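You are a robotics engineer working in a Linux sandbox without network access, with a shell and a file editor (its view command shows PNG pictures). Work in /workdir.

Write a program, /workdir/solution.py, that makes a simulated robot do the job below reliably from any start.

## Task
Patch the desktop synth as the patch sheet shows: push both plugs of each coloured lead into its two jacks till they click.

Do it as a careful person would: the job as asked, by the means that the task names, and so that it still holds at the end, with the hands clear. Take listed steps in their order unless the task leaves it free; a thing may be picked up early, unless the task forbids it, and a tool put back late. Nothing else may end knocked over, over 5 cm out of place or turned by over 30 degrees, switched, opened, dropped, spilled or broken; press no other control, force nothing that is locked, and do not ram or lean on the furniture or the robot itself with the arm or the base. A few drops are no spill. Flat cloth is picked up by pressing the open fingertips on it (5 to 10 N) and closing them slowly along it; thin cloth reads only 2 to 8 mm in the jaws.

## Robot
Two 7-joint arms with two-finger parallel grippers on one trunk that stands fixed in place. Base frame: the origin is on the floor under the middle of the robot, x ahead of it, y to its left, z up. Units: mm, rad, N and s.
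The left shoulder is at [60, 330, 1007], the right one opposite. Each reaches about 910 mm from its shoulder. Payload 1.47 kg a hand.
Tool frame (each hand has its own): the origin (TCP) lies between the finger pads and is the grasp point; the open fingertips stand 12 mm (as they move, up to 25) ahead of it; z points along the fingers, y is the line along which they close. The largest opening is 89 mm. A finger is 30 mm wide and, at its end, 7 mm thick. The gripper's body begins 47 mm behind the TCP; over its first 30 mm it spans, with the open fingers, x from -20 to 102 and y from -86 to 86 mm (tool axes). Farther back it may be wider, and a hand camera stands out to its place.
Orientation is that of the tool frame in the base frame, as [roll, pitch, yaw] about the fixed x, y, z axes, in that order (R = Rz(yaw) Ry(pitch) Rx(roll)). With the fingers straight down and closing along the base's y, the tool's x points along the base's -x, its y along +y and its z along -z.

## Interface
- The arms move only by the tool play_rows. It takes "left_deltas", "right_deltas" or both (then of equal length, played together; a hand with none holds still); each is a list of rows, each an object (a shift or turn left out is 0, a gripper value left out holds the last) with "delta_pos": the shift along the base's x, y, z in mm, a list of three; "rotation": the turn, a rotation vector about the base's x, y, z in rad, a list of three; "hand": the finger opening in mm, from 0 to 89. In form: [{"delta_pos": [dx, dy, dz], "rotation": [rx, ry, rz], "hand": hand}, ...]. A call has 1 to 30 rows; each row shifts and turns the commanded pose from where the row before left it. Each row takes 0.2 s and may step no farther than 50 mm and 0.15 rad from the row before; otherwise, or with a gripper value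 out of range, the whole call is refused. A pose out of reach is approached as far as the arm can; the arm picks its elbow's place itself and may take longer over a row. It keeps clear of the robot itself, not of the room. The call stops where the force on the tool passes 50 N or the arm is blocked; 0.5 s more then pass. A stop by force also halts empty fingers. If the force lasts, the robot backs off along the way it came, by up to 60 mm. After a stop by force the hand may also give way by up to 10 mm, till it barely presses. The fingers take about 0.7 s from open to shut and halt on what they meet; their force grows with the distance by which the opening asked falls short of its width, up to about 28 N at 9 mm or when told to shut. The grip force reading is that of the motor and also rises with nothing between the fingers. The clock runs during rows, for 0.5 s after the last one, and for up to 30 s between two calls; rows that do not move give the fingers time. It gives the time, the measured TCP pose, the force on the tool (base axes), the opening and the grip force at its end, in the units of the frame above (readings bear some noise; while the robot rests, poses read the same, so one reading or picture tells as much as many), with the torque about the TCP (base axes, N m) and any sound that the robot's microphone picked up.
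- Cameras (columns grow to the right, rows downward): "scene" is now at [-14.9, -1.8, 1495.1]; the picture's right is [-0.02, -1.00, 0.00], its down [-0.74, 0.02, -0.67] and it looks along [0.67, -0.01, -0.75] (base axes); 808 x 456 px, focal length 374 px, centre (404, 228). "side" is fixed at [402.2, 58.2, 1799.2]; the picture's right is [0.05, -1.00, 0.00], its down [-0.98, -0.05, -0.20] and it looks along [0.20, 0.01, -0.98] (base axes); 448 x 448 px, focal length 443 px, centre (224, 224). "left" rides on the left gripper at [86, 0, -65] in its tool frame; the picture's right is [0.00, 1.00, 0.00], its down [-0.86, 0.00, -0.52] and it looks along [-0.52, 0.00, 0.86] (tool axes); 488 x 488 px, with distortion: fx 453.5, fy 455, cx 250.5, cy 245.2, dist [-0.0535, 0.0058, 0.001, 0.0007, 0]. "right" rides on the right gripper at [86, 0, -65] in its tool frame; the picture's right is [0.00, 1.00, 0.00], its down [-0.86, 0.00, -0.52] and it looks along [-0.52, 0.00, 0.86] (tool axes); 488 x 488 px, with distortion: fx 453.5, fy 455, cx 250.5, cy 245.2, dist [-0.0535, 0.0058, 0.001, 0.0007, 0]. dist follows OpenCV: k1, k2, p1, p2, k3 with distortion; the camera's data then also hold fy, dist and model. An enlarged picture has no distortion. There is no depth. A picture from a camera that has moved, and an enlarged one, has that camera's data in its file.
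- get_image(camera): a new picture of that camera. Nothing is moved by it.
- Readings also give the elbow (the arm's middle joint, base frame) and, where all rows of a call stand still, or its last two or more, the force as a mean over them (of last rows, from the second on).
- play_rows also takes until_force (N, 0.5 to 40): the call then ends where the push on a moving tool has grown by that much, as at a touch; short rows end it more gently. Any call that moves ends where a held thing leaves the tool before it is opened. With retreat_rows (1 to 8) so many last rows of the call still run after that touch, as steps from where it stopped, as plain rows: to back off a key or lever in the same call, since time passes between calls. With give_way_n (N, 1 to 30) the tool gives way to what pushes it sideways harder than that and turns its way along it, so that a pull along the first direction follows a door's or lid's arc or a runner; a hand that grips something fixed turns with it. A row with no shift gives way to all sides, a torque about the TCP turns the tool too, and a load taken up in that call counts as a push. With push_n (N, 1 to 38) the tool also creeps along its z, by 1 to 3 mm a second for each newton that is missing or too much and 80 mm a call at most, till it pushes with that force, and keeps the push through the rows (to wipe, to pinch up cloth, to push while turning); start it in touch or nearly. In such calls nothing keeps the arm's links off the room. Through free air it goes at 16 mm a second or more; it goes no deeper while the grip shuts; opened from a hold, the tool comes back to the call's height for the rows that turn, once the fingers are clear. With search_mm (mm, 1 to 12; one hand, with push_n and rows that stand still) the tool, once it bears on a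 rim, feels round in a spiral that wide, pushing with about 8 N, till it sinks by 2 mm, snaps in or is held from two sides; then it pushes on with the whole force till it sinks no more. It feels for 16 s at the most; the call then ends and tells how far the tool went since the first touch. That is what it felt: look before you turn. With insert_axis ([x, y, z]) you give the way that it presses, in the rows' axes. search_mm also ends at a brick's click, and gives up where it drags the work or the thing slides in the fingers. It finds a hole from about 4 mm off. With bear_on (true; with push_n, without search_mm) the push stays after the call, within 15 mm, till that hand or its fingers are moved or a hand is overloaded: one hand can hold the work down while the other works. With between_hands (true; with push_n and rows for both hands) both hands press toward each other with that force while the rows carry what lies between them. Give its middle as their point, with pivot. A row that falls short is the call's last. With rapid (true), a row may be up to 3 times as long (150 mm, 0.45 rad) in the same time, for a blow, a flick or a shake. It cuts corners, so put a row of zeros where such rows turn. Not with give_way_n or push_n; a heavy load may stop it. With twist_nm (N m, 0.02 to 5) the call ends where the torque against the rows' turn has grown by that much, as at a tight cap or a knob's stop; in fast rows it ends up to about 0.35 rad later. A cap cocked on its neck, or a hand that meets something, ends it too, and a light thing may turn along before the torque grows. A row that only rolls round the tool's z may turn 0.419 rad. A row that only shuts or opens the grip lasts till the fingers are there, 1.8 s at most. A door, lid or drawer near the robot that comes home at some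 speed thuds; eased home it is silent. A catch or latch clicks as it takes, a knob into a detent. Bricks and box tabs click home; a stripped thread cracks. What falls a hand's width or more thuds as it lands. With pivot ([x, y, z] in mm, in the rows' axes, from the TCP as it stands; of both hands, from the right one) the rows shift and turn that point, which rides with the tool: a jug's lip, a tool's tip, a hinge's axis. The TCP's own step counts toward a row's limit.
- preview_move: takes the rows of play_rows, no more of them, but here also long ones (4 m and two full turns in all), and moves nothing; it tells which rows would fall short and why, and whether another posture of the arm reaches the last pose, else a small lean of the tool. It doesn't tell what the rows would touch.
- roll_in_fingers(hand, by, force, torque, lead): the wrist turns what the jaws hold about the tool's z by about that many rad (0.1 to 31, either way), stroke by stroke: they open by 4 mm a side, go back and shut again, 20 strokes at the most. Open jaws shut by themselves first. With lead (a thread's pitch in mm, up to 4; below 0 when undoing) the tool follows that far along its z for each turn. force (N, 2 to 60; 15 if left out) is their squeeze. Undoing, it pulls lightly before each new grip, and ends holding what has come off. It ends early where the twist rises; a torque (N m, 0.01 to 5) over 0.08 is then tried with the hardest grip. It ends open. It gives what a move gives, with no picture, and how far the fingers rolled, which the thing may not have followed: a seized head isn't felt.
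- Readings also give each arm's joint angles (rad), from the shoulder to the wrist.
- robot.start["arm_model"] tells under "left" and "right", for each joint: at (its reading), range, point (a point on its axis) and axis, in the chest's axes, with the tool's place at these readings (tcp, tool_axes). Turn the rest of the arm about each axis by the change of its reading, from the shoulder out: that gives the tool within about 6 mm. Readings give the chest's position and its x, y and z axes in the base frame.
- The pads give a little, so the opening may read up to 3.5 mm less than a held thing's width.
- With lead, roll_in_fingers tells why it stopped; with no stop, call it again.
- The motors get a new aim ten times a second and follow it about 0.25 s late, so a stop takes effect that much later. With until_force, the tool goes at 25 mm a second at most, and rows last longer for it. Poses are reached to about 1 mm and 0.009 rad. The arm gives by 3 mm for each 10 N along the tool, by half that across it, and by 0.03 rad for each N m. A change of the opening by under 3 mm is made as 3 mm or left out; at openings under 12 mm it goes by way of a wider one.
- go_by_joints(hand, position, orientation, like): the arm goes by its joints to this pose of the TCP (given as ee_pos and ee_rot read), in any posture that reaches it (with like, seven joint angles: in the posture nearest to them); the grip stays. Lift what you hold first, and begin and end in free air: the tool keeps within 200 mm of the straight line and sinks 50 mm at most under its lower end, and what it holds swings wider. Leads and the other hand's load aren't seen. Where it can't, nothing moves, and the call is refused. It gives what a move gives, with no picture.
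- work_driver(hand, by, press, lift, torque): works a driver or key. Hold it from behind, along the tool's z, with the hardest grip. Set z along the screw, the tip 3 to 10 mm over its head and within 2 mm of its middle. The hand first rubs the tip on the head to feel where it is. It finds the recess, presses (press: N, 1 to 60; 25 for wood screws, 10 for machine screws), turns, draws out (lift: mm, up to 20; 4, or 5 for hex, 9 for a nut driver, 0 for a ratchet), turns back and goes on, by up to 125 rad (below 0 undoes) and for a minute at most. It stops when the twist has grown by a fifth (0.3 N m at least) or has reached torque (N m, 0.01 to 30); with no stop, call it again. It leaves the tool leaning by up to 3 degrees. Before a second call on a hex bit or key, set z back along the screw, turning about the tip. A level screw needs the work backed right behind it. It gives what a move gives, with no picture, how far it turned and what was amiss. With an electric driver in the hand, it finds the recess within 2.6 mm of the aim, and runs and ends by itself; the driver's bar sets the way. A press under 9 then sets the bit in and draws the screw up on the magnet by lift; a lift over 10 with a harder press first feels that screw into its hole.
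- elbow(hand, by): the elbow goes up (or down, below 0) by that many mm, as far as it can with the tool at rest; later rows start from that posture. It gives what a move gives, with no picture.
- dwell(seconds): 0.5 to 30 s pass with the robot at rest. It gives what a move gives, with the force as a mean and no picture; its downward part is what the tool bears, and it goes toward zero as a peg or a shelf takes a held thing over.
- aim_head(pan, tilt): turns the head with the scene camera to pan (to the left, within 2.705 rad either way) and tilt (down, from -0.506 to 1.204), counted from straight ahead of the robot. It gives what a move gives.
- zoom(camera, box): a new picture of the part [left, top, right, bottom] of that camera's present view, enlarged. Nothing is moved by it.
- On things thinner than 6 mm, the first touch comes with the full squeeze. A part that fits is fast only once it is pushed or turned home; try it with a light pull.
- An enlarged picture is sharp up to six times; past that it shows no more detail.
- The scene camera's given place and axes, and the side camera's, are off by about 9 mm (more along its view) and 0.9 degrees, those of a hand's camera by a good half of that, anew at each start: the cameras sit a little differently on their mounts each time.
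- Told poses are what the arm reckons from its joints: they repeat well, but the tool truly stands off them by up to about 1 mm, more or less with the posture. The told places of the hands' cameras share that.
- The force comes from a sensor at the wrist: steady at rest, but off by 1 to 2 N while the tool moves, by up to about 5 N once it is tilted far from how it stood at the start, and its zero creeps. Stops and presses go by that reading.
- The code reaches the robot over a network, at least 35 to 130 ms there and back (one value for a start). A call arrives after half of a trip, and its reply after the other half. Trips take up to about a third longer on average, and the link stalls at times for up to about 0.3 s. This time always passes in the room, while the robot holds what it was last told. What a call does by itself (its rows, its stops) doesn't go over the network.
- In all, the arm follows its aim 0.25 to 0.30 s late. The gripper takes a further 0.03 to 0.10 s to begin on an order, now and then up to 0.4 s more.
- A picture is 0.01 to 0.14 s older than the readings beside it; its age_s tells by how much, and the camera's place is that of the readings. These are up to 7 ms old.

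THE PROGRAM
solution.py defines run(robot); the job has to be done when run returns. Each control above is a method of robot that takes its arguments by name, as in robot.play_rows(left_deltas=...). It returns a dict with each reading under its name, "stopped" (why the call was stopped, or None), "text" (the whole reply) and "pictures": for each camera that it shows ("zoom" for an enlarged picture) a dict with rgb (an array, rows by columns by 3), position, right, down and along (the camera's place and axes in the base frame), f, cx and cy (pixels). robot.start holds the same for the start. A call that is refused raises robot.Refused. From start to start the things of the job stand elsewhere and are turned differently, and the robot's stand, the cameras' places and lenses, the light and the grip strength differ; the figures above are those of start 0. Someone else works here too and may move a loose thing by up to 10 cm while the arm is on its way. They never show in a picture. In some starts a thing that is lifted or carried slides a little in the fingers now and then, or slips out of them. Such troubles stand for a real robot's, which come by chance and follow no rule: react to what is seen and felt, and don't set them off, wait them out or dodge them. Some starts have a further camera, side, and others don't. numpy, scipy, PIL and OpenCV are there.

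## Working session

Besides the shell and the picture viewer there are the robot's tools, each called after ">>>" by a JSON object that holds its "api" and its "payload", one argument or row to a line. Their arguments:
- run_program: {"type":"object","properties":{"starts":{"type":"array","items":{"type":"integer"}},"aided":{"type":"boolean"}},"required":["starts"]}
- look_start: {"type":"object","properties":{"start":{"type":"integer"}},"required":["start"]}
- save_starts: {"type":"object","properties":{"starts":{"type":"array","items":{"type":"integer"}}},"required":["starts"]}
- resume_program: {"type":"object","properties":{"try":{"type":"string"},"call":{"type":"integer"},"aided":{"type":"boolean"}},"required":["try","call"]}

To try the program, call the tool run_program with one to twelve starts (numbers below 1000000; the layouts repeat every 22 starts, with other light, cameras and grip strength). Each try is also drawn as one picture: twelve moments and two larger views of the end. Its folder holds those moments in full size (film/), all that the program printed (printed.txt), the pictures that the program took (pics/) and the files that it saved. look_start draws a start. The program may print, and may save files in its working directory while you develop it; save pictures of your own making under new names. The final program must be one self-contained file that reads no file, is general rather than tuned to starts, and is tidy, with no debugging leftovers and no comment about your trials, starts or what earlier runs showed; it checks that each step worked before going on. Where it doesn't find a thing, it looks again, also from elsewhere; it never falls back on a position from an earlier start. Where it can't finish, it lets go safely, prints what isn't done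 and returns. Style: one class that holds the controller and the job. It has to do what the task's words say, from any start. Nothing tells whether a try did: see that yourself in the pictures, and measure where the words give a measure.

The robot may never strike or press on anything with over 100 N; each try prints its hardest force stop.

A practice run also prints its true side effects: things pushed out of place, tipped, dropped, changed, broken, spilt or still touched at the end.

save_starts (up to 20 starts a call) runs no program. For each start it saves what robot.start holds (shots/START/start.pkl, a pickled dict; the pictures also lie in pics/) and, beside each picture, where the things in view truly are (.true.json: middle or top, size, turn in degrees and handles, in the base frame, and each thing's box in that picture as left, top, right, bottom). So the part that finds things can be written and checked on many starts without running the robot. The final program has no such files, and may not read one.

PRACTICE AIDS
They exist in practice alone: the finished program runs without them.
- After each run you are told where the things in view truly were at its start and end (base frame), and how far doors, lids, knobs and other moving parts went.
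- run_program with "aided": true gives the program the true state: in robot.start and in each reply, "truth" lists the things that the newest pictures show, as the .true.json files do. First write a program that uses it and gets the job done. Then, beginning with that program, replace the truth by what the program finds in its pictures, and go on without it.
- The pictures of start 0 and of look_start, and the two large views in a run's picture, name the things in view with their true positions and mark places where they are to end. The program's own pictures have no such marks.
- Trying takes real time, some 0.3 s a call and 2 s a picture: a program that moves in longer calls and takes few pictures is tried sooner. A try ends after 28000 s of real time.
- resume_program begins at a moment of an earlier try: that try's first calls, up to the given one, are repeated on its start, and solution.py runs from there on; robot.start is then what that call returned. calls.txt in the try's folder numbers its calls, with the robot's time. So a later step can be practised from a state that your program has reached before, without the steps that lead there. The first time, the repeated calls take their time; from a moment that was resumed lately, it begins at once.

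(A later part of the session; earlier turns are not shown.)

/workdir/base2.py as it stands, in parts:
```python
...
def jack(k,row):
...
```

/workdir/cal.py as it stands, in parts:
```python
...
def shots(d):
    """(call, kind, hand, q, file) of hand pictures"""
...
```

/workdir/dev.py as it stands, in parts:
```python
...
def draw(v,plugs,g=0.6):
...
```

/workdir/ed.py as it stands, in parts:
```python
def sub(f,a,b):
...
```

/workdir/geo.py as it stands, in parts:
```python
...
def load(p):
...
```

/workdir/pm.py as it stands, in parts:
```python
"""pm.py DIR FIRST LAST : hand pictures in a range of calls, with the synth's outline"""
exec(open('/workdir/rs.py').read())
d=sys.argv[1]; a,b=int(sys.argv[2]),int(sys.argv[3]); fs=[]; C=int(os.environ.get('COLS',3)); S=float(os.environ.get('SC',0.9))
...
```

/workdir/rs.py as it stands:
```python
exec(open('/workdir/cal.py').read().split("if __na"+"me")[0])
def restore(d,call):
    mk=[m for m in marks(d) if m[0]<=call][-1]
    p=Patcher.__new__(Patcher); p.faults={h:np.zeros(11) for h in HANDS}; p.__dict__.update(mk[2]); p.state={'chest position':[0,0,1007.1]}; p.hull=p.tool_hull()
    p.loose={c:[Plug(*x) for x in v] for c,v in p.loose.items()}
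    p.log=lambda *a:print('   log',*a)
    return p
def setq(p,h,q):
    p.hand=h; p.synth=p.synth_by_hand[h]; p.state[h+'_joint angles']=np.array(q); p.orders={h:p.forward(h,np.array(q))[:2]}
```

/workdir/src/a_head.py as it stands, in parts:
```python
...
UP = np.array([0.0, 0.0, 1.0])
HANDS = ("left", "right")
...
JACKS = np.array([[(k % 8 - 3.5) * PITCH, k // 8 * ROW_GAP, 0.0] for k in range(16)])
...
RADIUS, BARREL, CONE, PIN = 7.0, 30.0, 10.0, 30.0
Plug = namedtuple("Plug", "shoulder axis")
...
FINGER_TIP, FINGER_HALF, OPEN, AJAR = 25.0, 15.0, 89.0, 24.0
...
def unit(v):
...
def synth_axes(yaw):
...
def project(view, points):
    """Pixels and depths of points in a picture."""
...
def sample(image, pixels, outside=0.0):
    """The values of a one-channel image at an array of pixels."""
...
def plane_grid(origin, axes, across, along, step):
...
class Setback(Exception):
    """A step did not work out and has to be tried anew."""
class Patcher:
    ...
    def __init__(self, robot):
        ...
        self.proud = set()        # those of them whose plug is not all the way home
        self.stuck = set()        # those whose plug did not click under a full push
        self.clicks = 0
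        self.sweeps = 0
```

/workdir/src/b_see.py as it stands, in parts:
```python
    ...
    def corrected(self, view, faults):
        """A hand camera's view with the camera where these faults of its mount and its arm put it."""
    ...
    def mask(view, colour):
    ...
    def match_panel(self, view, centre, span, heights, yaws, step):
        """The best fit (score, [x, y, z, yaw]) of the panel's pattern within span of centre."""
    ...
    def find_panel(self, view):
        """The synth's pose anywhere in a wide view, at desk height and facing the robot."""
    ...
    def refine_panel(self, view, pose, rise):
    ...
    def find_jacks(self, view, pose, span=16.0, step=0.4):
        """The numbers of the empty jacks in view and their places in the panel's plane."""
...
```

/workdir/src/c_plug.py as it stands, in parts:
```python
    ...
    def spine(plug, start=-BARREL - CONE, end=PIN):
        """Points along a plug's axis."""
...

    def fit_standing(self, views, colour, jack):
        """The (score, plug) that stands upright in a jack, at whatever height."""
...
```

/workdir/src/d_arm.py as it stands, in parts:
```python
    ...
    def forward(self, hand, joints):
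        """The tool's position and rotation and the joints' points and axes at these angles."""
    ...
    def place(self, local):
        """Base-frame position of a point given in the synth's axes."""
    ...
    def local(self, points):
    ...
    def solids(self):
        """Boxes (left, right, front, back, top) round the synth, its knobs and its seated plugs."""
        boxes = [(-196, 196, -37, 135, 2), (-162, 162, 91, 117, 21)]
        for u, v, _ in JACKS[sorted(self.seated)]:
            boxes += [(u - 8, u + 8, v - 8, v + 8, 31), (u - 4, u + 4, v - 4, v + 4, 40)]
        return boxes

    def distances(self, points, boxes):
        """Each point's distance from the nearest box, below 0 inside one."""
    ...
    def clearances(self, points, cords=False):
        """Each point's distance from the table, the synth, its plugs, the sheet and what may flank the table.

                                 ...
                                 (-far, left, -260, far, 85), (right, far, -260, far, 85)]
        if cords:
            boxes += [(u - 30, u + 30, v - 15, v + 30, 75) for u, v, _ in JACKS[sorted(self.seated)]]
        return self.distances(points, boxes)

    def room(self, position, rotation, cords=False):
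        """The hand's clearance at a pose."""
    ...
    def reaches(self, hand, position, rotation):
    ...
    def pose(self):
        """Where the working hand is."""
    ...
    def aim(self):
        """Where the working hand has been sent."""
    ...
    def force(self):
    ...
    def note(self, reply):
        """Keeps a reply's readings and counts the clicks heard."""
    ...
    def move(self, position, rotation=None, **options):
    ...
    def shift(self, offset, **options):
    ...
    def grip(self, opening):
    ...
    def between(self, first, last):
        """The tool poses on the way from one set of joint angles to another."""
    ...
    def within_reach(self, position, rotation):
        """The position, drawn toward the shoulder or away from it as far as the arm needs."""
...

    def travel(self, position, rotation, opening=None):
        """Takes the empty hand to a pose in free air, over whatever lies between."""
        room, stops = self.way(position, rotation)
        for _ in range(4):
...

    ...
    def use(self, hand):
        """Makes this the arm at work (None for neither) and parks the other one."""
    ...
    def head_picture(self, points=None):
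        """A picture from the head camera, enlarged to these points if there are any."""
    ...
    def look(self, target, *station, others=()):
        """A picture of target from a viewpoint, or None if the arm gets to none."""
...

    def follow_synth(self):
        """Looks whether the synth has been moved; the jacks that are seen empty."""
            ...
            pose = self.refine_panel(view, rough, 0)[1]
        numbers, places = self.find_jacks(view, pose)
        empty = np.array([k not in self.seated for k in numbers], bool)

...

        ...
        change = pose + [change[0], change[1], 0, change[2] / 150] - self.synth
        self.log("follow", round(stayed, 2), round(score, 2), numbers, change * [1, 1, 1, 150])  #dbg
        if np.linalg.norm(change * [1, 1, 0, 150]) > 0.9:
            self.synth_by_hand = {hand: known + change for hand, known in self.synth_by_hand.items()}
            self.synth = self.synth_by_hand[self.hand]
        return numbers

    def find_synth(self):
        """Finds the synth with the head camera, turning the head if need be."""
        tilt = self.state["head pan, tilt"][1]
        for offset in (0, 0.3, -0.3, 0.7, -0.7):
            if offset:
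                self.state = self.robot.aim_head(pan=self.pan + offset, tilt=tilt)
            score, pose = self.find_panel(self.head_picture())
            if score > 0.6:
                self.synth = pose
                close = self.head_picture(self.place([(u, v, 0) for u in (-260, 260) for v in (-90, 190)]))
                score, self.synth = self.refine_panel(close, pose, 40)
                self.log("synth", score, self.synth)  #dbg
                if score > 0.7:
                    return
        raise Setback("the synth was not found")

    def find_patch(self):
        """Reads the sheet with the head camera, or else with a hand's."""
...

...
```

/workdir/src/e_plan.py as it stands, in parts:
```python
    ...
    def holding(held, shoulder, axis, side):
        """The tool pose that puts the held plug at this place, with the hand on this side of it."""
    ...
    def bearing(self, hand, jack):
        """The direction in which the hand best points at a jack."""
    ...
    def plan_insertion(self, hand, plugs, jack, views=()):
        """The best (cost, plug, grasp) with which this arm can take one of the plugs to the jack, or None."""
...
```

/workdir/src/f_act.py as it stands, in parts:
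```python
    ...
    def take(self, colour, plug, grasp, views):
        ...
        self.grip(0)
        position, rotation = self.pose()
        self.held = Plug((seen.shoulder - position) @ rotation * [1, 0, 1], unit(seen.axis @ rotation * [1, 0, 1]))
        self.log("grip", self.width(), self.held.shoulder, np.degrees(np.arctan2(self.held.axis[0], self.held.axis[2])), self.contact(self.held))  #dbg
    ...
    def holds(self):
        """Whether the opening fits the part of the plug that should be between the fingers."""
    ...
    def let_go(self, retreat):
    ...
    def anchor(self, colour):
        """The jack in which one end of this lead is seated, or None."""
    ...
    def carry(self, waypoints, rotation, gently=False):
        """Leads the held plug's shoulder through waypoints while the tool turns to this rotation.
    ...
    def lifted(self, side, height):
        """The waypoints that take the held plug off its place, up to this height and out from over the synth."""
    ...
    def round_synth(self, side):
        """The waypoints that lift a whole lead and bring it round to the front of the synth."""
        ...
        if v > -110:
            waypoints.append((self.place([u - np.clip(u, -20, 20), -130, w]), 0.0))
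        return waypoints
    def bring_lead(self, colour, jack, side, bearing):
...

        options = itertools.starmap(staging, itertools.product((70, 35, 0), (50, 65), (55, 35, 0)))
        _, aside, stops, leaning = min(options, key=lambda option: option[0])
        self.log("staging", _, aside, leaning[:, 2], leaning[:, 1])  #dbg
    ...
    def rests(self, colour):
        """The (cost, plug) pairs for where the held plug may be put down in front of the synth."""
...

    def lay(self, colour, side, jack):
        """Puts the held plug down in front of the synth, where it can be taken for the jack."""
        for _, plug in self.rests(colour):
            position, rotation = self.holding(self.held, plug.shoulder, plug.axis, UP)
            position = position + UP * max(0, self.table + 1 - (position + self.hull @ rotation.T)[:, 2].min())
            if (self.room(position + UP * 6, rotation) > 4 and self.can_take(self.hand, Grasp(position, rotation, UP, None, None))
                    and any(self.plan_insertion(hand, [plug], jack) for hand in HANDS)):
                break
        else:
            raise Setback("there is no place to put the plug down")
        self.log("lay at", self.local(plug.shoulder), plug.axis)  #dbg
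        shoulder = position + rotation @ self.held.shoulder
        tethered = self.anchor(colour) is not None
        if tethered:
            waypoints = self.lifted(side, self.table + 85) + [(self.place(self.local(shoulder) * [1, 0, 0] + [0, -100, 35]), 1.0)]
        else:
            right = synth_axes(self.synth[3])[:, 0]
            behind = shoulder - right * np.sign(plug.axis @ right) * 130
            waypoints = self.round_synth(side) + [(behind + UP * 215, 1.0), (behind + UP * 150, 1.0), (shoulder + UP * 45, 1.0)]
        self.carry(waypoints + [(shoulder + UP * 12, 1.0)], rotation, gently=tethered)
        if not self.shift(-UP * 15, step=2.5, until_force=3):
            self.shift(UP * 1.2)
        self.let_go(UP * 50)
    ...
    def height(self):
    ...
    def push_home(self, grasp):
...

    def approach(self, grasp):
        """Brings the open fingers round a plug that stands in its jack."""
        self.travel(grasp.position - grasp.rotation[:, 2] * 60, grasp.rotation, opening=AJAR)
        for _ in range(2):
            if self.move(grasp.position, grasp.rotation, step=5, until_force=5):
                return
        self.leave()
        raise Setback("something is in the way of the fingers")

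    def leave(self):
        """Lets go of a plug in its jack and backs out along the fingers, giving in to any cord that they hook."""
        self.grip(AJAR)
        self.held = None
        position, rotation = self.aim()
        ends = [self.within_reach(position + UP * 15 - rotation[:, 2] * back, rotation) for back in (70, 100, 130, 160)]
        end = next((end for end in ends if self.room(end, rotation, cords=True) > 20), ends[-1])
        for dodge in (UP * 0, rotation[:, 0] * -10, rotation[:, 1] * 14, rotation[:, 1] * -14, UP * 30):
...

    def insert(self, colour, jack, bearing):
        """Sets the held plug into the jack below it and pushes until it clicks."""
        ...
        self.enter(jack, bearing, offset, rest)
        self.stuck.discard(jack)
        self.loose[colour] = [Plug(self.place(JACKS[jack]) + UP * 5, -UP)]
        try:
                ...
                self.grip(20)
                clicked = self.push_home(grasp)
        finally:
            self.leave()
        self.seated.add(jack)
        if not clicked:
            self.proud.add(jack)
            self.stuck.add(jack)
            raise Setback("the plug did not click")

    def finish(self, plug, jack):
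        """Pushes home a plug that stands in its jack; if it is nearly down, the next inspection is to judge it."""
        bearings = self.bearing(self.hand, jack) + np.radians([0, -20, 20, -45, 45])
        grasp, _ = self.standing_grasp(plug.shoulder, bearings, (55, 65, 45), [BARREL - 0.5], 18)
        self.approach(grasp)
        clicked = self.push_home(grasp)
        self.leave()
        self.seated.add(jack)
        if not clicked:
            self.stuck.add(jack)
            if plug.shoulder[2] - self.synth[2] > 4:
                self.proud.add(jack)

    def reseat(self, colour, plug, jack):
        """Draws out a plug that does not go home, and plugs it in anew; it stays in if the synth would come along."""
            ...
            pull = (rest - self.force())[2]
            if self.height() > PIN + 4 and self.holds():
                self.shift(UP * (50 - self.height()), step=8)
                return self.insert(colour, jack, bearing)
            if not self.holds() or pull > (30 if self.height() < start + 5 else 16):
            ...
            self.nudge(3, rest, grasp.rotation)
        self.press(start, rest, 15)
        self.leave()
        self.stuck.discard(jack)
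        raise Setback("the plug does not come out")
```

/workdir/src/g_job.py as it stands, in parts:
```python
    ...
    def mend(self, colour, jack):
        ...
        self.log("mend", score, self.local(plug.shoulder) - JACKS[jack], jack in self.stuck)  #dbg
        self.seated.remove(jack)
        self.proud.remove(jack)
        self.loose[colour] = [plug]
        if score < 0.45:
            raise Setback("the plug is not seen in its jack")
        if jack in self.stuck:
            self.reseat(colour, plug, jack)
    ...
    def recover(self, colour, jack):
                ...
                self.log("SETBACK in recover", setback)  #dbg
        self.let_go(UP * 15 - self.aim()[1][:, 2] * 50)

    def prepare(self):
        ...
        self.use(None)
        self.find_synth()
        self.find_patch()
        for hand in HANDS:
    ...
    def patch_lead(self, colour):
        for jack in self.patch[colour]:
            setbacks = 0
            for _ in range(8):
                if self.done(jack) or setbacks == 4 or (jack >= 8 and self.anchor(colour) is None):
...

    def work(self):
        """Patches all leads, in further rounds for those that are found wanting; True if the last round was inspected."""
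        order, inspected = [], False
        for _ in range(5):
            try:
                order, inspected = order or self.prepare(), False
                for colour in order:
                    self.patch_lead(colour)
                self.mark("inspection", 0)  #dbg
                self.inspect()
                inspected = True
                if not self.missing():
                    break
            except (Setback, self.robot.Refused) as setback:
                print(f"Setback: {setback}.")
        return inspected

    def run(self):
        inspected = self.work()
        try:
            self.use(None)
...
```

```bash
cd /workdir; ls -t e?.py exp.py | head -3; cat $(ls -t e?.py | head -1); cat ed.py; cat build.sh; python3 - <<'E'
import json,glob
for n in (0,15,17):
    f=glob.glob(f'/workdir/shots/{n}/pics/*scene*.true.json')
    if f: print(n,json.dumps(json.load(open(f[0])))[:700])
E
```

```text
e6.py
e5.py
e4.py
def run(robot):
    robot = Counted(robot)
    robot.start = dict(robot.start, arm_model=MODEL); robot.start.setdefault("head pan, tilt", PAN)
    p = Patcher(robot); p.hand = "right"; jack = 6
    p.synth = np.array([669.48, 15.17, 788.92, 0.035]); p.synth_by_hand = {"right": p.synth}
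    p.mounts["right"] = np.array([-0.78, -3.57, 3.08, -0.002, -0.008, 0])
    p.seated = set(range(16)) - {4, 11, 6, 15, 10}
    p.hand = "left"; p.look(p.place([105, 0, 10]), 330, 28, 0); 
    p.hand = "right"
    def snap():
        v = p.develop(robot.get_image(camera="left")["pictures"]["left"])
        c = project(v, p.place([105, 5, 15]))[0]
        robot.zoom(camera="left", box=[int(c[0] - 75), int(c[1] - 75), int(c[0] + 75), int(c[1] + 75)])
    foot = p.place(JACKS[jack]); b = p.bearing("right", jack)
    g = p.grasp(Plug(foot + UP * 2, -UP), -heading(b), 65, 5, 15)
    p.travel(g.position - g.rotation[:, 2] * 60, g.rotation, opening=AJAR)
    p.move(g.position, g.rotation, step=8); rest = p.force(); p.grip(0); p.held = g.held; snap()
    for _ in range(25):
        load = p.force() - rest
        if p.height() > 33 or load[2] < -30: break
        p.shift(np.append(np.clip(load[:2] * 0.3, -2, 2), 3.5)); print("up", round(p.height(), 1), (p.force() - rest).round(1), p.heard)
    snap()
    def go(u, v, h): p.move(*p.holding(p.held, p.place(JACKS[jack] + [u, v, h]), -UP, -heading(b)), step=6)
    go(0, 0, 31.5); go(-14, -24, 31.5); snap(); go(0, 0, 31.5); snap()
    go(-22, -22, 31.5); go(0, -35, 31.5); go(20, -22, 31.5); snap(); go(0, 0, 31.5); snap()
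    go(0, 0, 60); snap()
def sub(f,a,b):
    s=open('/workdir/src/'+f).read()
    assert s.count(a)==1,(f,a,s.count(a))
    open('/workdir/src/'+f,'w').write(s.replace(a,b))
def between(f,a,b,new):
    s=open('/workdir/src/'+f).read()
    i=s.index(a); j=s.index(b,i) if b else len(s)
    open('/workdir/src/'+f,'w').write(s[:i]+new+s[j:])
#!/bin/bash
# dev build keeps the #dbg lines; "final" strips them
cd /workdir
if [ "$1" = final ]; then cat src/*.py | grep -v '#dbg$' > solution.py; else cat src/*.py > solution.py; fi
python3 -m py_compile solution.py
0 {"time_s": 0.0, "things": [{"name": "red patch lead", "centre": [769.0, -237.0, 733.0], "corners": [[715.0, -213.0, 737.0], [713.0, -256.0, 737.0], [808.0, -256.0, 732.0], [810.0, -226.0, 732.0]], "top_z": 737.0, "box": [469, 188, 489, 211]}, {"name": "red patch plug", "centre": [682.0, -211.0, 737.0], "size": [14.0, 14.0, 70.0], "yaw": -45.0, "tilt": 90, "foot_top_z": [730.0, 744.0], "box": [470, 211, 477, 230]}, {"name": "red patch plug", "centre": [680.0, -255.0, 737.0], "size": [14.0, 14.0, 70.0], "yaw": 68.0, "tilt": 90, "foot_top_z": [730.0, 744.0], "box": [486, 211, 493, 231]}, {"name": "orange patch lead", "centre": [820.0, 361.0, 733.0], "corners": [[766.0, 388.0, 737.0], [763.0, 34
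15 {"time_s": 0.0, "things": [{"name": "red patch lead", "centre": [721.0, -429.0, 733.0], "corners": [[761.0, -414.0, 732.0], [665.0, -410.0, 737.0], [667.0, -454.0, 737.0], [761.0, -445.0, 732.0]], "top_z": 737.0}, {"name": "red patch plug", "centre": [632.0, -412.0, 737.0], "size": [14.0, 14.0, 70.0], "yaw": -65.0, "tilt": 90, "foot_top_z": [730.0, 744.0], "box": [498, 219, 509, 233]}, {"name": "red patch plug", "centre": [634.0, -455.0, 737.0], "size": [14.0, 14.0, 70.0], "yaw": 68.0, "tilt": 90, "foot_top_z": [730.0, 744.0], "box": [512, 213, 523, 231]}, {"name": "orange patch lead", "centre": [714.0, 173.0, 733.0], "corners": [[755.0, 186.0, 732.0], [659.0, 196.0, 737.0], [658.0, 152.0, 7
17 {"time_s": 0.0, "things": [{"name": "red patch lead", "centre": [735.0, -327.0, 733.0], "corners": [[776.0, -314.0, 732.0], [680.0, -305.0, 737.0], [680.0, -349.0, 737.0], [774.0, -344.0, 732.0]], "top_z": 737.0, "box": [479, 195, 496, 213]}, {"name": "red patch plug", "centre": [647.0, -305.0, 737.0], "size": [14.0, 14.0, 70.0], "yaw": -43.0, "tilt": 90, "foot_top_z": [730.0, 744.0], "box": [483, 213, 489, 228]}, {"name": "red patch plug", "centre": [647.0, -349.0, 737.0], "size": [14.0, 14.0, 70.0], "yaw": 71.0, "tilt": 90, "foot_top_z": [730.0, 744.0], "box": [494, 213, 501, 228]}, {"name": "orange patch lead", "centre": [707.0, 267.0, 733.0], "corners": [[653.0, 292.0, 737.0], [651.0, 24
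```

```bash
cd /workdir; cat > t.py <<'E'
exec(open('/workdir/rs.py').read())
ims=[]
for s in range(22):
    ds=sorted(glob.glob(f'runs/02[134]_start{s}'))
    f=glob.glob(f'shots/{s}/pics/*scene.png')[0]
    v=lv(f); sc,pose=P.find_panel(v)
    g=plane_grid(np.append(pose[:2],730),synth_axes(pose[3]),(-420,420),(-260,200),2.5)
    px=project(v,g)[0].astype(np.float32)
    im=cv2.remap(np.asarray(v['rgb']),px,None,cv2.INTER_LINEAR)[::-1]
    im=np.ascontiguousarray((255*(im/255.)**0.7).astype(np.uint8))
    for vv in (-125,-175): 
        for x in range(0,im.shape[1],8): cv2.circle(im,(x,int((200-vv)/2.5)),0,(0,255,255),-1)
    cv2.putText(im,f'{s} {np.degrees(pose[3]):.0f} x{pose[0]:.0f}',(5,15),0,0.5,(255,255,0),1); ims.append(im)
while len(ims)%4: ims.append(ims[0]*0)
Image.fromarray(np.vstack([np.hstack(ims[i:i+4]) for i in range(0,len(ims),4)])).save('v/a.png')
E
python3 t.py
```

```text
(no output)
```

View /workdir/v/a.png

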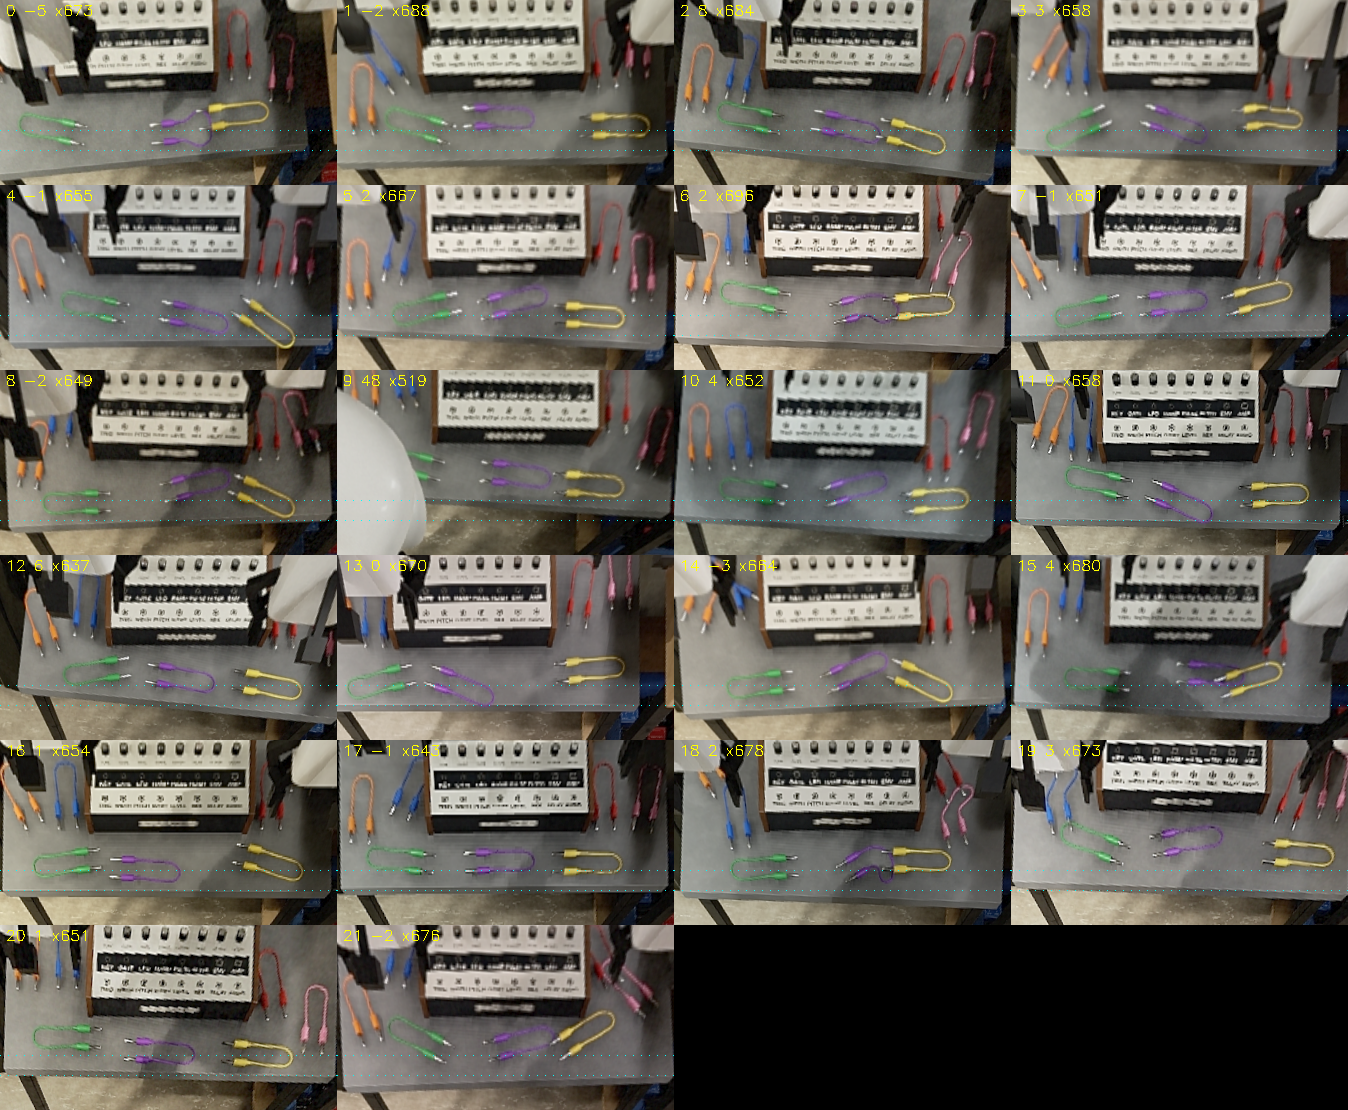

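```bash
cd /workdir; python3 - <<'E'
import glob,re,collections
for d in sorted(glob.glob('runs/02[34]_start*')):
    cur=None; pecks=collections.Counter(); sh=[]; det=[]; t=0; bad=False
    for l in open(d+'/log.txt'):
        w=l.split()
        if ' follow ' in l and float(w[3])<0.2 and float(w[4])<0.5: break
        if '====' in l: cur=' '.join(w[3:5])
        if w[2]=='peck': pecks[cur]+=1
        if w[2]=='plan' and w[4]=='shift': sh.append(cur+':'+w[5]+re.search(r'\[.*?\]',l)[0].replace('  ',' '))
        if w[2]=='detour' and float(w[3])<20: det.append(float(w[3]))
        t=w[0]
    print(d[5:],t,'pecks',sorted(pecks.values())[::-1][:6],'shift',sh,'det',det)
E
```

```text
023_start14 203.1 pecks [] shift [] det []
023_start2 194.8 pecks [] shift [] det []
023_start3 215.0 pecks [] shift [] det []
023_start4 209.8 pecks [] shift [] det []
023_start5 208.2 pecks [] shift [] det []
023_start7 219.7 pecks [] shift [] det []
023_start8 209.2 pecks [] shift [] det []
023_start9 200.2 pecks [] shift [] det [15.37, 14.89, 16.47]
024_start11 1671.7 pecks [5, 3, 3, 2, 2, 2] shift ['pink 15:3.25[206.85 -10.61 -6.81]', 'pink 15:5.98[211.25 -8.91 -36.67]', 'pink 15:6.13[211.41 -8.82 -36.53]'] det [16.32, 12.56, 16.52, 12.6, 19.99, 19.24]
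024_start12 1146.0 pecks [3, 1, 1, 1, 1, 1] shift ['pink 15:6.04[211.72 -9.  -36.02]'] det []
024_start13 1825.8 pecks [7, 5, 4, 3, 3, 1] shift ['pink 6:0.0[341.5  79.31 -50.92]', 'pink 15:4.34[209.99 -15.72 -36.18]'] det [10.86, 17.71]
024_start15 1733.2 pecks [3, 3, 2, 1, 1, 1] shift ['red 2:2.75[249.27 -52.27 -50.87]', 'red 8:3.89[-218.42  9.56 -35.83]', 'blue 3:0.0[-301.94  54.6  -51.41]', 'pink 6:0.0[305.91 57.04 -50.96]'] det []
024_start16 1971.8 pecks [7, 3, 3, 2, 2, 1] shift ['green 5:0.0[-189.05 -123.85 -50.54]', 'blue 3:1.75[-224.3   5.03 -51.19]', 'pink 6:0.0[344.93 82.23 -50.7 ]', 'pink 15:4.08[214.87 12.21 -37.6 ]'] det [6.34, 12.71, 14.68, 16.3]
024_start17 2175.2 pecks [6, 3, 3, 1, 1, 1] shift ['pink 15:3.8[214.99 -10.28 -36.87]', 'blue 3:0.0[-273.48  39.23 -51.7 ]', 'blue 14:7.22[ 57.31 -47.67 -50.78]'] det [11.71, 14.82]
024_start18 1687.8 pecks [3, 2, 2, 2, 1, 1] shift ['red 2:0.31[253.45 56.86 -50.61]', 'orange 0:0.0[-290.1  100.97 -51.68]'] det [16.73, 12.5]
024_start19 1657.3 pecks [7, 3, 1, 1, 1, 1] shift ['pink 15:4.98[210.65 -12.17 -36.61]', 'orange 0:0.52[-268.32  66.81 -51.47]'] det [17.81, 11.57]
024_start20 1050.7 pecks [4, 1, 1, 1, 1, 1] shift [] det [5.82]
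024_start26 1661.3 pecks [6, 6, 4, 3, 1, 1] shift ['pink 15:4.26[211.14 -10.62 -36.65]'] det [19.98, 18.96]
```

```bash
cd /workdir; python3 - <<'E'
import glob,re,collections
R=collections.defaultdict(list)
for d in sorted(glob.glob('runs/02[14]_start*')):
    cur=None; st=None; seen=set()
    for l in open(d+'/log.txt'):
        w=l.split()
        if ' follow ' in l and float(w[3])<0.2 and float(w[4])<0.5: break
        if '====' in l: cur=(w[3],int(w[4]))
        if w[2]=='staging': st=w[4]; sh=hand
        if w[2]=='confirmed': ax=re.findall(r'\[.*?\]',l)[1]
        if w[2]=='plan':
            hand=w[3][0]
            if cur[1]>=8 and cur not in seen:
                seen.add(cur); p=[round(float(x)) for x in re.search(r'\[(.*?)\]',l)[1].split()]
                R[cur].append(f"{sh}{st}:{p[0]},{p[1]},{p[2]}{'S' if w[4]=='shift' else ''}({float(w[5]):.1f})")
for k,v in R.items(): print(k,' '.join(v)); print()
E
```

```text
('purple', 13) r-70:90,-66,-39(0.5) r-70:80,-65,-36(1.1) r-70:87,-66,-37(0.5) l-70:94,-67,-31S(5.6) r-70:84,-66,-38(0.5) r-70:89,-65,-34(0.5) r-70:87,-66,-36(0.5) l-70:110,-65,-37(1.2) r-70:89,-66,-38(0.5) r-70:90,-66,-37(0.5) l-70:95,-66,-36(0.2) r-70:54,-66,-37(0.5) r-70:97,-65,-38(0.8) r-70:99,-66,-37(0.5) r-70:145,-58,-37(2.1) r-70:88,-66,-37(0.5) r-70:97,-66,-37(0.5) r-70:88,-66,-38(0.6)

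('green', 12) l-70:20,-66,-39(1.0) l-70:58,-62,-37(1.0) l-70:13,-66,-37(0.9) l-70:20,-65,-38(0.5) l-70:4,-66,-37(0.9) r-70:7,-65,-36(1.2) l-70:57,-61,-36(1.3) l-70:70,-62,-38(1.4) l-70:8,-66,-37(1.0) r-70:24,-64,-37(0.8) l-70:24,-65,-38(0.5) r-70:-1,-64,-36(0.5) r-70:25,-66,-38(0.9) l-70:18,-66,-38(0.8) l-70:14,-66,-37(0.5) r-70:21,-65,-37(0.8) r-70:24,-65,-37(0.8) l-70:20,-65,-38(0.5)

('yellow', 10) r70:-47,-66,-38(0.2) r70:-34,-66,-37(0.5) r70:-26,-62,-36(0.8) l70:-49,-66,-38(0.5) r70:-49,-63,-35(1.0) r70:-45,-67,-37(1.4) r70:-57,-66,-36(0.5) l70:-28,-59,-34(2.7) r70:-50,-66,-36(0.5) r70:-52,-66,-37(0.5) r70:-55,-66,-37(0.7) r70:-50,-66,-37(0.5) r70:-49,-66,-38(0.5) r70:-49,-66,-37(0.5) r70:-70,-64,-37(0.8) r70:-46,-66,-37(0.5) r70:-46,-67,-37(0.5) r70:-46,-66,-37(0.2)

('red', 8) r-70:-136,-66,-38(0.5) r-70:-125,-54,-4S(0.0) r-70:-132,-58,-9S(3.6) l-70:-121,-66,-38(1.1) r-70:-124,-66,-37(1.0) r-70:-133,-66,-38(0.7) r-70:-132,-66,-37(1.2) l-35:-132,-67,-38(3.9) r-70:-136,-65,-37(0.5) r-70:-133,-66,-38(0.2) r-70:-218,10,-36S(3.9) r-70:-122,-66,-37(0.5) r-70:-127,-66,-37(0.5) l-70:-222,22,-36(0.8) r-70:-136,-66,-37(0.2) r-70:-130,-67,-37(0.6) r-70:-107,-65,-37(1.1)

('pink', 15) r70:212,-3,-38S(7.0) r70:209,-14,-33S(5.0) r70:210,-20,-36S(9.5) r70:211,-9,-37S(23.9) r70:210,10,-32(4.2) r70:210,-8,-36S(11.0) l-35:213,-82,-51(3.5) r70:207,-11,-7S(3.2) r70:212,-9,-36S(6.0) r70:210,-16,-36S(4.3) r70:172,-67,-37(0.5) r70:215,12,-38S(4.1) r70:215,-10,-37S(3.8) r70:203,-69,-39(0.5) r70:211,-12,-37S(5.0) r70:211,-3,-35(5.2) r70:211,-11,-37S(4.3)

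('blue', 14) l70:63,-66,-39(2.0) l70:53,-63,-36(1.4) l70:56,-66,-37(1.3) l70:57,-61,-35(0.5) l70:35,-66,-39(2.3) l70:59,-63,-34(0.5) r70:42,-66,-37(0.5) l70:22,-66,-38(2.0) l70:26,-66,-37(1.3) l70:62,-62,-34(1.4) r70:40,-66,-37(0.5) l70:50,-66,-38(1.4) r70:57,-48,-51S(7.2) l70:35,-66,-38(1.1) l70:72,-63,-38(1.3) l70:64,-61,-33(1.3)

('orange', 9) l70:-67,-56,-33(1.3) l70:-85,-66,-37(1.6) l70:-84,-66,-38(0.6) l70:-95,-66,-38(1.3) l70:-92,-66,-38(1.4) l70:-95,-64,-37(0.8) l70:-96,-65,-41(1.9) l70:-107,-67,-38(3.8) l70:-63,-67,-37(0.5) l70:-76,-66,-39(1.0) l70:-74,-67,-38(0.9) l70:-64,-67,-37(0.8) l70:-81,-66,-38(1.3) l70:-64,-67,-38(1.6) l70:-77,-66,-38(1.6) l70:-60,-66,-38(1.1) l70:-92,-65,-38(1.0)
```

```bash
cd /workdir; cp -r src src_024; cat > t.py <<'E'
from ed import *
# ---- state
sub('a_head.py',"""        self.stuck = set()        # those whose plug did not click under a full push
""","""        self.stuck = set()        # those whose plug did not click under a full push
        self.target = None        # the jack that is being worked on
""")
# ---- loops
sub('d_arm.py','''        """Boxes (left, right, front, back, top) round the synth, its knobs and its seated plugs."""
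        boxes = [(-196, 196, -37, 135, 2), (-162, 162, 91, 117, 21)]
        for u, v, _ in JACKS[sorted(self.seated)]:
            boxes += [(u - 8, u + 8, v - 8, v + 8, 31), (u - 4, u + 4, v - 4, v + 4, 40)]
        return boxes
''','''        """Boxes (left, right, front, back, top) round the synth, its knobs and the plugs in its other jacks."""
        boxes = [(-196, 196, -37, 135, 2), (-162, 162, 91, 117, 21)]
        for u, v, _ in JACKS[sorted(self.seated - {self.target})]:
            boxes += [(u - 8, u + 8, v - 8, v + 8, 31), (u - 4, u + 4, v - 4, v + 4, 40)]
        return boxes

    def loops(self):
        """Boxes round the cords that rise from seated plugs; a lead with both ends in stands as a tall loop."""
        boxes = []
        for jacks in self.patch.values():
            across = [JACKS[jack][0] for jack in jacks if jack in self.seated]
            if len(across) == 2:
                boxes.append((min(across) - 20, max(across) + 20, -10, 90, 120))
            elif across:
                boxes.append((across[0] - 30, across[0] + 30, -15, 30, 75))
        return boxes
''')
sub('d_arm.py','''        if cords:
            boxes += [(u - 30, u + 30, v - 15, v + 30, 75) for u, v, _ in JACKS[sorted(self.seated)]]
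        return self.distances(points, boxes)
''','''        return self.distances(points, boxes + (self.loops() if cords else []))
''')
sub('d_arm.py','''    def travel(self, position, rotation, opening=None):
        """Takes the empty hand to a pose in free air, over whatever lies between."""
        room, stops''','''    def withdraw(self, least=0):
        """Backs the hand out from among the cords, along its fingers and at least this far, dodging any that it hooks."""
        start, rotation = self.aim()
        way, hull, loops = unit(UP * 0.15 - rotation[:, 2]), self.hull @ rotation.T, self.loops()

        def clear(place):
            return np.linalg.norm(place - start) >= least and (not loops or self.distances(place + hull, loops).min() > 28)

        for dodge in np.array([(0, 0, 0), (-10, 0, 0), (0, 14, 0), (0, -14, 0), (-25, 0, 0), (25, 0, 0), (0, 0, 0)]):
            line = self.aim()[0] + np.arange(0, 300, 5)[:, None] * way
            end = next(filter(clear, line), line[-1])
            if clear(line[0]) or self.move(end, rotation, step=5, until_force=4):
                return
            here = self.pose()[0]
            self.log("leave stopped", (here - start) @ rotation, self.force(), bool(self.state["stopped"]))  #dbg
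            if not self.state["stopped"]:
                way = unit(way + UP * 0.5)
                continue
            slack = here + unit(start - here + 1e-6) * min(12, np.linalg.norm(start - here))
            self.move(slack, step=6)
            if self.room(slack + rotation @ dodge, rotation) > 2:
                self.move(slack + rotation @ dodge, step=5, until_force=4)
        raise Setback("the hand is caught in a cord")

    def travel(self, position, rotation, opening=None):
        """Takes the empty hand to a pose in free air, over whatever lies between."""
        self.withdraw()
        room, stops''')
between('d_arm.py','    def follow_synth(self):','        numbers, places = self.find_jacks(view, pose)','''    def displace(self, change):
        """Takes it that the synth has been moved by this much."""
        self.synth_by_hand = {hand: known + change for hand, known in self.synth_by_hand.items()}
        self.synth = self.synth_by_hand[self.hand]

    def sight_synth(self):
        """A picture of the synth from the working hand and its rough pose in it; the head helps if it is not found."""
        for ahead in (20, 8, 32):
            view = self.look(self.place([0, 35, 0]), 400, ahead, 0)
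            if view is not None:
                x, y, z, yaw = pose = self.synth
                stayed = self.match_panel(view, pose[:3], 3, [z], [yaw], 3.0)[0]
                score, rough = self.match_panel(view, pose[:3], 120, [z], yaw + np.radians(np.arange(-30, 31, 2)), 3.0)
                self.log("sight", stayed, score)  #dbg
                if score > 0.55:
                    return view, self.refine_panel(view, rough, 0)[1] if score > stayed + 0.08 else pose
            if ahead == 8:
                hand = self.hand
                self.use(None)
                seen = self.find_synth()
                self.use(hand)
                self.displace((seen - self.synth) * [1, 1, 0, 1])
        raise Setback(f"the {self.hand} camera does not see the synth")

    def follow_synth(self):
        """Looks whether the synth has been moved; the jacks that are seen empty."""
        view, pose = self.sight_synth()
''')
sub('d_arm.py','''        self.log("follow", round(stayed, 2), round(score, 2), numbers, change * [1, 1, 1, 150])  #dbg
        if np.linalg.norm(change * [1, 1, 0, 150]) > 0.9:
            self.synth_by_hand = {hand: known + change for hand, known in self.synth_by_hand.items()}
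            self.synth = self.synth_by_hand[self.hand]
''','''        self.log("follow", numbers, change * [1, 1, 1, 150])  #dbg
        if np.linalg.norm(change * [1, 1, 0, 150]) > 0.9:
            self.displace(change)
''')
between('d_arm.py','    def find_synth(self):','    def find_patch(self):','''    def find_synth(self):
        """The synth's pose as the head camera finds it, turning the head if need be."""
        tilt = self.state["head pan, tilt"][1]
        for offset in (0, 0.3, -0.3, 0.7, -0.7):
            if abs(self.pan + offset - self.state["head pan, tilt"][0]) > 0.05:
                self.state = self.robot.aim_head(pan=self.pan + offset, tilt=tilt)
            score, pose = self.find_panel(self.head_picture())
            if score > 0.6:
                corners = np.array([(u, v, 0) for u in (-260, 260) for v in (-90, 190)])
                score, pose = self.refine_panel(self.head_picture(pose[:3] + corners @ synth_axes(pose[3]).T), pose, 40)
                self.log("synth", score, pose)  #dbg
                if score > 0.7:
                    return pose
        raise Setback("the synth was not found")

''')
sub('g_job.py',"        self.find_synth()\n","        self.synth = self.find_synth()\n")
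# ---- leaving, seating
between('f_act.py','    def approach(self, grasp):','    def insert(self','''    def approach(self, grasp):
        """Brings the open fingers round a plug that stands in its jack."""
        self.travel(grasp.position - grasp.rotation[:, 2] * 60, grasp.rotation, opening=AJAR)
        for _ in range(2):
            if self.move(grasp.position, grasp.rotation, step=5, until_force=5):
                return
        self.leave()
        raise Setback("something is in the way of the fingers")

    def leave(self):
        """Lets go of a plug in its jack and backs out."""
        self.grip(AJAR)
        self.held = None
        self.withdraw(70)

''')
between('f_act.py','        self.stuck.discard(jack)\n        self.loose[colour] = [Plug(','        try:\n            position, rotation = self.pose()','''        self.seated.add(jack)
        self.proud.add(jack)
        self.stuck.discard(jack)
''')
between('f_act.py','                clicked = self.push_home(grasp)\n        finally:','    def reseat(','''                clicked = self.push_home(grasp)
            if not clicked:
                self.stuck.add(jack)
                raise Setback("the plug did not click")
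            self.proud.remove(jack)
        finally:
            self.leave()

    def finish(self, plug, jack):
        """Pushes home a plug that stands in its jack; if it is nearly down, the next inspection is to judge it."""
        bearings = self.bearing(self.hand, jack) + np.radians([0, -20, 20, -45, 45])
        grasp, _ = self.standing_grasp(plug.shoulder, bearings, (55, 65, 45), [BARREL - 0.5], 18)
        self.approach(grasp)
        clicked = self.push_home(grasp)
        if not clicked:
            self.stuck.add(jack)
        if clicked or plug.shoulder[2] - self.synth[2] < 4:
            self.proud.remove(jack)
        self.leave()

''')
sub('f_act.py','''            if self.height() > PIN + 4 and self.holds():
''','''            if self.height() > PIN + 4 and self.holds():
                self.unseat(colour, jack)
''')
sub('f_act.py','''        self.press(start, rest, 15)
        self.leave()
        self.stuck.discard(jack)
''','''        self.press(start, rest, 15)
        self.stuck.discard(jack)
        self.leave()
''')
sub('f_act.py','''    def reseat(self''','''    def unseat(self, colour, jack):
        """Takes it that the jack is empty."""
        self.seated.remove(jack)
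        self.proud.discard(jack)
        self.loose[colour] = []

    def reseat(self''')
sub('g_job.py','''        self.seated.remove(jack)
        self.proud.remove(jack)
        self.loose[colour] = [plug]
        if score < 0.45:
''','''        if score < 0.45:
            self.unseat(colour, jack)
''')
sub('g_job.py','''                            self.seated.remove(jack)
                            self.loose[colour] = []
''','''                            self.unseat(colour, jack)
''')
sub('g_job.py','''            setbacks = 0
''','''            self.target, setbacks = jack, 0
''')
# ---- carrying
sub('f_act.py',"self.place([u - np.clip(u, -20, 20), -130, w])","self.place([u - np.clip(u, -20, 20), -150, w])")
sub('f_act.py','''        options = itertools.starmap(staging, itertools.product((70, 35, 0), (50, 65), (55, 35, 0)))
''','''        asides = [aside for aside in (70, 45, 20, 0) if (u + aside * way) * way < 126]
        options = itertools.starmap(staging, itertools.product(asides or [0], (50, 65), (55, 35, 0)))
''')
between('f_act.py','    def lay(self','        self.carry(waypoints + [(shoulder + UP * 12','''    def lay(self, colour, side, jack):
        """Puts the held plug down in front of the synth, where it can be taken for the jack."""
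        tethered, right = self.anchor(colour) is not None, synth_axes(self.synth[3])[:, 0]
        for _, plug in self.rests(colour):
            position, rotation = self.holding(self.held, plug.shoulder, plug.axis, UP)
            position = position + UP * max(0, self.table + 1 - (position + self.hull @ rotation.T)[:, 2].min())
            shoulder = position + rotation @ self.held.shoulder
            if tethered:
                stops = [self.place([self.local(shoulder)[0], -100, 35])]
            else:
                behind = shoulder - right * np.sign(plug.axis @ right) * 130
                stops = [behind + UP * 215, behind + UP * 150, shoulder + UP * 45]
            places = [position] + [self.within_reach(position + stop - shoulder, rotation) for stop in stops]
            if (self.room(position + UP * 6, rotation) > 4 and all(self.reaches(self.hand, at, rotation) for at in places)
                    and any(self.plan_insertion(hand, [plug], jack) for hand in HANDS)):
                break
        else:
            raise Setback("there is no place to put the plug down")
        self.log("lay at", self.local(plug.shoulder), plug.axis)  #dbg
        waypoints = self.lifted(side, self.table + 85) if tethered else self.round_synth(side)
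        waypoints += [(stop, 1.0) for stop in stops]
''')
sub('g_job.py','''        self.let_go(UP * 15 - self.aim()[1][:, 2] * 50)
''','''        self.shift(-UP * max(1, self.room(*self.aim()) - 2), step=5, until_force=3)
        self.leave()
''')
between('g_job.py','    def work(self):','    def run(self):','''    def work(self):
        """Patches all leads, in further rounds for those that are found wanting; True if the last round was inspected."""
        order, inspected, fruitless = [], False, 0
        for _ in range(6):
            clicks = self.clicks
            try:
                order, inspected = order or self.prepare(), False
                for colour in order:
                    self.patch_lead(colour)
                self.mark("inspection", 0)  #dbg
                self.inspect()
                inspected = True
            except (Setback, self.robot.Refused) as setback:
                print(f"Setback: {setback}.")
            fruitless += self.clicks == clicks
            if fruitless == 3 or (inspected and not self.missing()):
                break
        return inspected

''')
E
python3 t.py && ./build.sh; grep -n "head pan" src/*.py; grep -c "head pan" runs/024_start11/printed.txt; python3 - <<'E'
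import pickle
st=pickle.load(open('/workdir/shots/0/start.pkl','rb')); print(st['text'][-900:]); print(st.keys())
E
```

```text
src/a_head.py:119:        self.pan = robot.start["head pan, tilt"][0]
src/d_arm.py:444:        tilt = self.state["head pan, tilt"][1]
src/d_arm.py:446:            if abs(self.pan + offset - self.state["head pan, tilt"][0]) > 0.05:
src/y_dbg.py:7:        notes = [l[:170] for l in self.state["text"].splitlines() if not l.startswith(("time_s", "left_", "right_", "chest", "head pan", "stopped in row", "stops so far", "left joints", "right joints"))]  #dbg
0
time_s: 0.0
left_ee_pos: [441.5, 139.3, 1007.7]
left_ee_rot: [3.142, 0.0, 3.14]
left_wrist_force: [0.0, 0.0, 0.0]
left_ft_torque: [0.0, 0.0, 0.0]
left_width: 89.0
left_finger_force: 0.1
left_joint angles: [0.819, -0.178, -0.33, 2.105, -0.063, 1.206, -2.627]
left_elbow: [70.0, 344.2, 1304.1]
right_ee_pos: [404.8, -224.1, 1078.5]
right_ee_rot: [3.142, 0.0, -3.141]
right_wrist_force: [0.0, 0.0, 0.0]
right_ft_torque: [0.0, 0.0, 0.0]
right_width: 89.0
right_finger_force: 0.0
right_joint angles: [1.129, -0.525, -0.628, 2.101, -0.3, 1.482, -2.546]
right_elbow: [40.8, -443.0, 1282.1]
chest position: [0.1, -0.1, 1007.1]
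chest axes: [[1.0, 0.0, 0.0], [0.0, 1.0, 0.0], [0.0, 0.0, 1.0]]
head pan, tilt: [-0.021, 0.841]
dict_keys(['stopped', 'text', 'time_s', 'left_ee_pos', 'left_ee_rot', 'left_wrist_force', 'left_ft_torque', 'left_width', 'left_finger_force', 'left_joint angles', 'left_elbow', 'right_ee_pos', 'right_ee_rot', 'right_wrist_force', 'right_ft_torque', 'right_width', 'right_finger_force', 'right_joint angles', 'right_elbow', 'chest position', 'chest axes', 'head pan, tilt', 'pictures', 'arm_model'])
```

```bash
cd /workdir; cat > t.py <<'E'
from ed import *
sub('a_head.py','        self.pan = robot.start["head pan, tilt"][0]\n','        self.pan, self.tilt = robot.start["head pan, tilt"]\n')
sub('d_arm.py','''        tilt = self.state["head pan, tilt"][1]
        for offset in (0, 0.3, -0.3, 0.7, -0.7):
            if abs(self.pan + offset - self.state["head pan, tilt"][0]) > 0.05:
                self.state = self.robot.aim_head(pan=self.pan + offset, tilt=tilt)
''','''        for offset in (0, 0.3, -0.3, 0.7, -0.7):
            self.note(self.robot.aim_head(pan=self.pan + offset, tilt=self.tilt))
''')
sub('c_plug.py','''    def fit_standing(''','''    def cord(self, views, colour, plug):
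        """Points 4 mm apart along the cord from this plug on, as far as the views show it."""
        shades = [cv2.GaussianBlur(self.mask(view, colour), (0, 0), 2.5) for view in views]
        bends = np.array(list(itertools.product((-0.22, 0, 0.22), repeat=3)))
        paths, scores = self.spine(plug, -BARREL - CONE, 2.5 - BARREL - CONE)[None, ::-1], np.zeros(1)
        for _ in range(28):
            ahead = unit(paths[:, -1] - paths[:, -2])[:, None]
            steps = unit(ahead + bends)
            points = paths[:, -1, None] + 4 * steps
            seen = np.mean([sample(shade, project(view, points)[0], 0.4) for shade, view in zip(shades, views)], 0)
            seen *= self.clearances(points) > -1
            totals = np.where(seen > 0.5, scores[:, None] + seen + 3 * (steps * ahead).sum(-1), -1).ravel()
            order = np.argsort(-totals)[:np.count_nonzero(totals > 0)]
            if not len(order):
                break
            points = points.reshape(-1, 3)
            kept = order[np.sort(np.unique(np.round(points[order] / 0.7), axis=0, return_index=True)[1])][:150]
            paths, scores = np.hstack([paths[kept // len(bends)], points[kept, None]]), totals[kept]
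        return paths[0, 1:]

    def fit_standing(''')
E
python3 t.py && ./build.sh; cat > t.py <<'E'
exec(open('/workdir/rs.py').read())
import re
ims=[]
def views_before(d,call,p):
    sh=[s for s in shots(d) if s[0]<=call][-3:]; vs=[]
    for n,kind,h,q,f in sh:
        v=lv(f); v['told']=v['eye'],v['axes'],p.forward(h,q)[2:]; vs.append(p.corrected(v,p.faults[h]))
    p.hand=h; p.synth=p.synth_by_hand[h]
    return vs
cases=[('runs/024_start17',1078,'blue'),('runs/024_start17',1052,'blue'),('runs/024_start15',800,'blue')]
for d,pat in (('runs/024_start11','pink 15'),('runs/024_start15','red 8')):
    on=False
    for l in open(d+'/log.txt'):
        if '====' in l: on=pat in l
        if on and ' plan ' in l: cases.append((d,int(l.split()[1][1:]),pat.split()[0])); break
for d,call,c in cases:
    p=restore(d,call); p.target=None; vs=views_before(d,call,p)
    l=[l for l in open(d+'/log.txt') if f'#{call} confirmed' in l][0]
    a,b=[np.array([float(x) for x in m.split()]) for m in re.findall(r'\[(.*?)\]',l)]
    pl=Plug(p.place(a),unit(b)); t=time.time(); cd=p.cord(vs,c,pl); print(d,call,len(cd),round(time.time()-t,2)); print(p.local(cd[::4]).round().tolist())
    row=[]
    for v in vs:
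        im=draw(v,[pl])
        for x in project(v,cd)[0]: cv2.circle(im,tuple(np.rint(x).astype(int).tolist()),2,(255,255,0),-1)
        row.append(cv2.resize(im,None,fx=0.6,fy=0.6))
    ims.append(np.vstack(row))
Image.fromarray(np.hstack(ims)).save('v/a.png')
E
python3 t.py
```

```text
runs/024_start17 1078 29 0.17
[[17.0, -55.0, -52.0], [2.0, -56.0, -48.0], [-12.0, -53.0, -40.0], [-23.0, -50.0, -30.0], [-26.0, -47.0, -15.0], [-20.0, -42.0, -1.0], [-13.0, -32.0, 10.0], [-7.0, -20.0, 18.0]]
runs/024_start17 1052 29 0.14
[[19.0, -59.0, -51.0], [3.0, -61.0, -48.0], [-10.0, -59.0, -40.0], [-22.0, -55.0, -30.0], [-24.0, -50.0, -15.0], [-19.0, -42.0, -2.0], [-13.0, -32.0, 8.0], [-8.0, -18.0, 15.0]]
runs/024_start15 800 18 0.07
[[-253.0, 88.0, -51.0], [-251.0, 104.0, -51.0], [-249.0, 120.0, -53.0], [-246.0, 136.0, -55.0], [-244.0, 149.0, -48.0]]
runs/024_start11 806 1 0.01
[[202.0, 17.0, -36.0]]
runs/024_start15 590 1 0.01
[[-197.0, 29.0, -8.0]]
```

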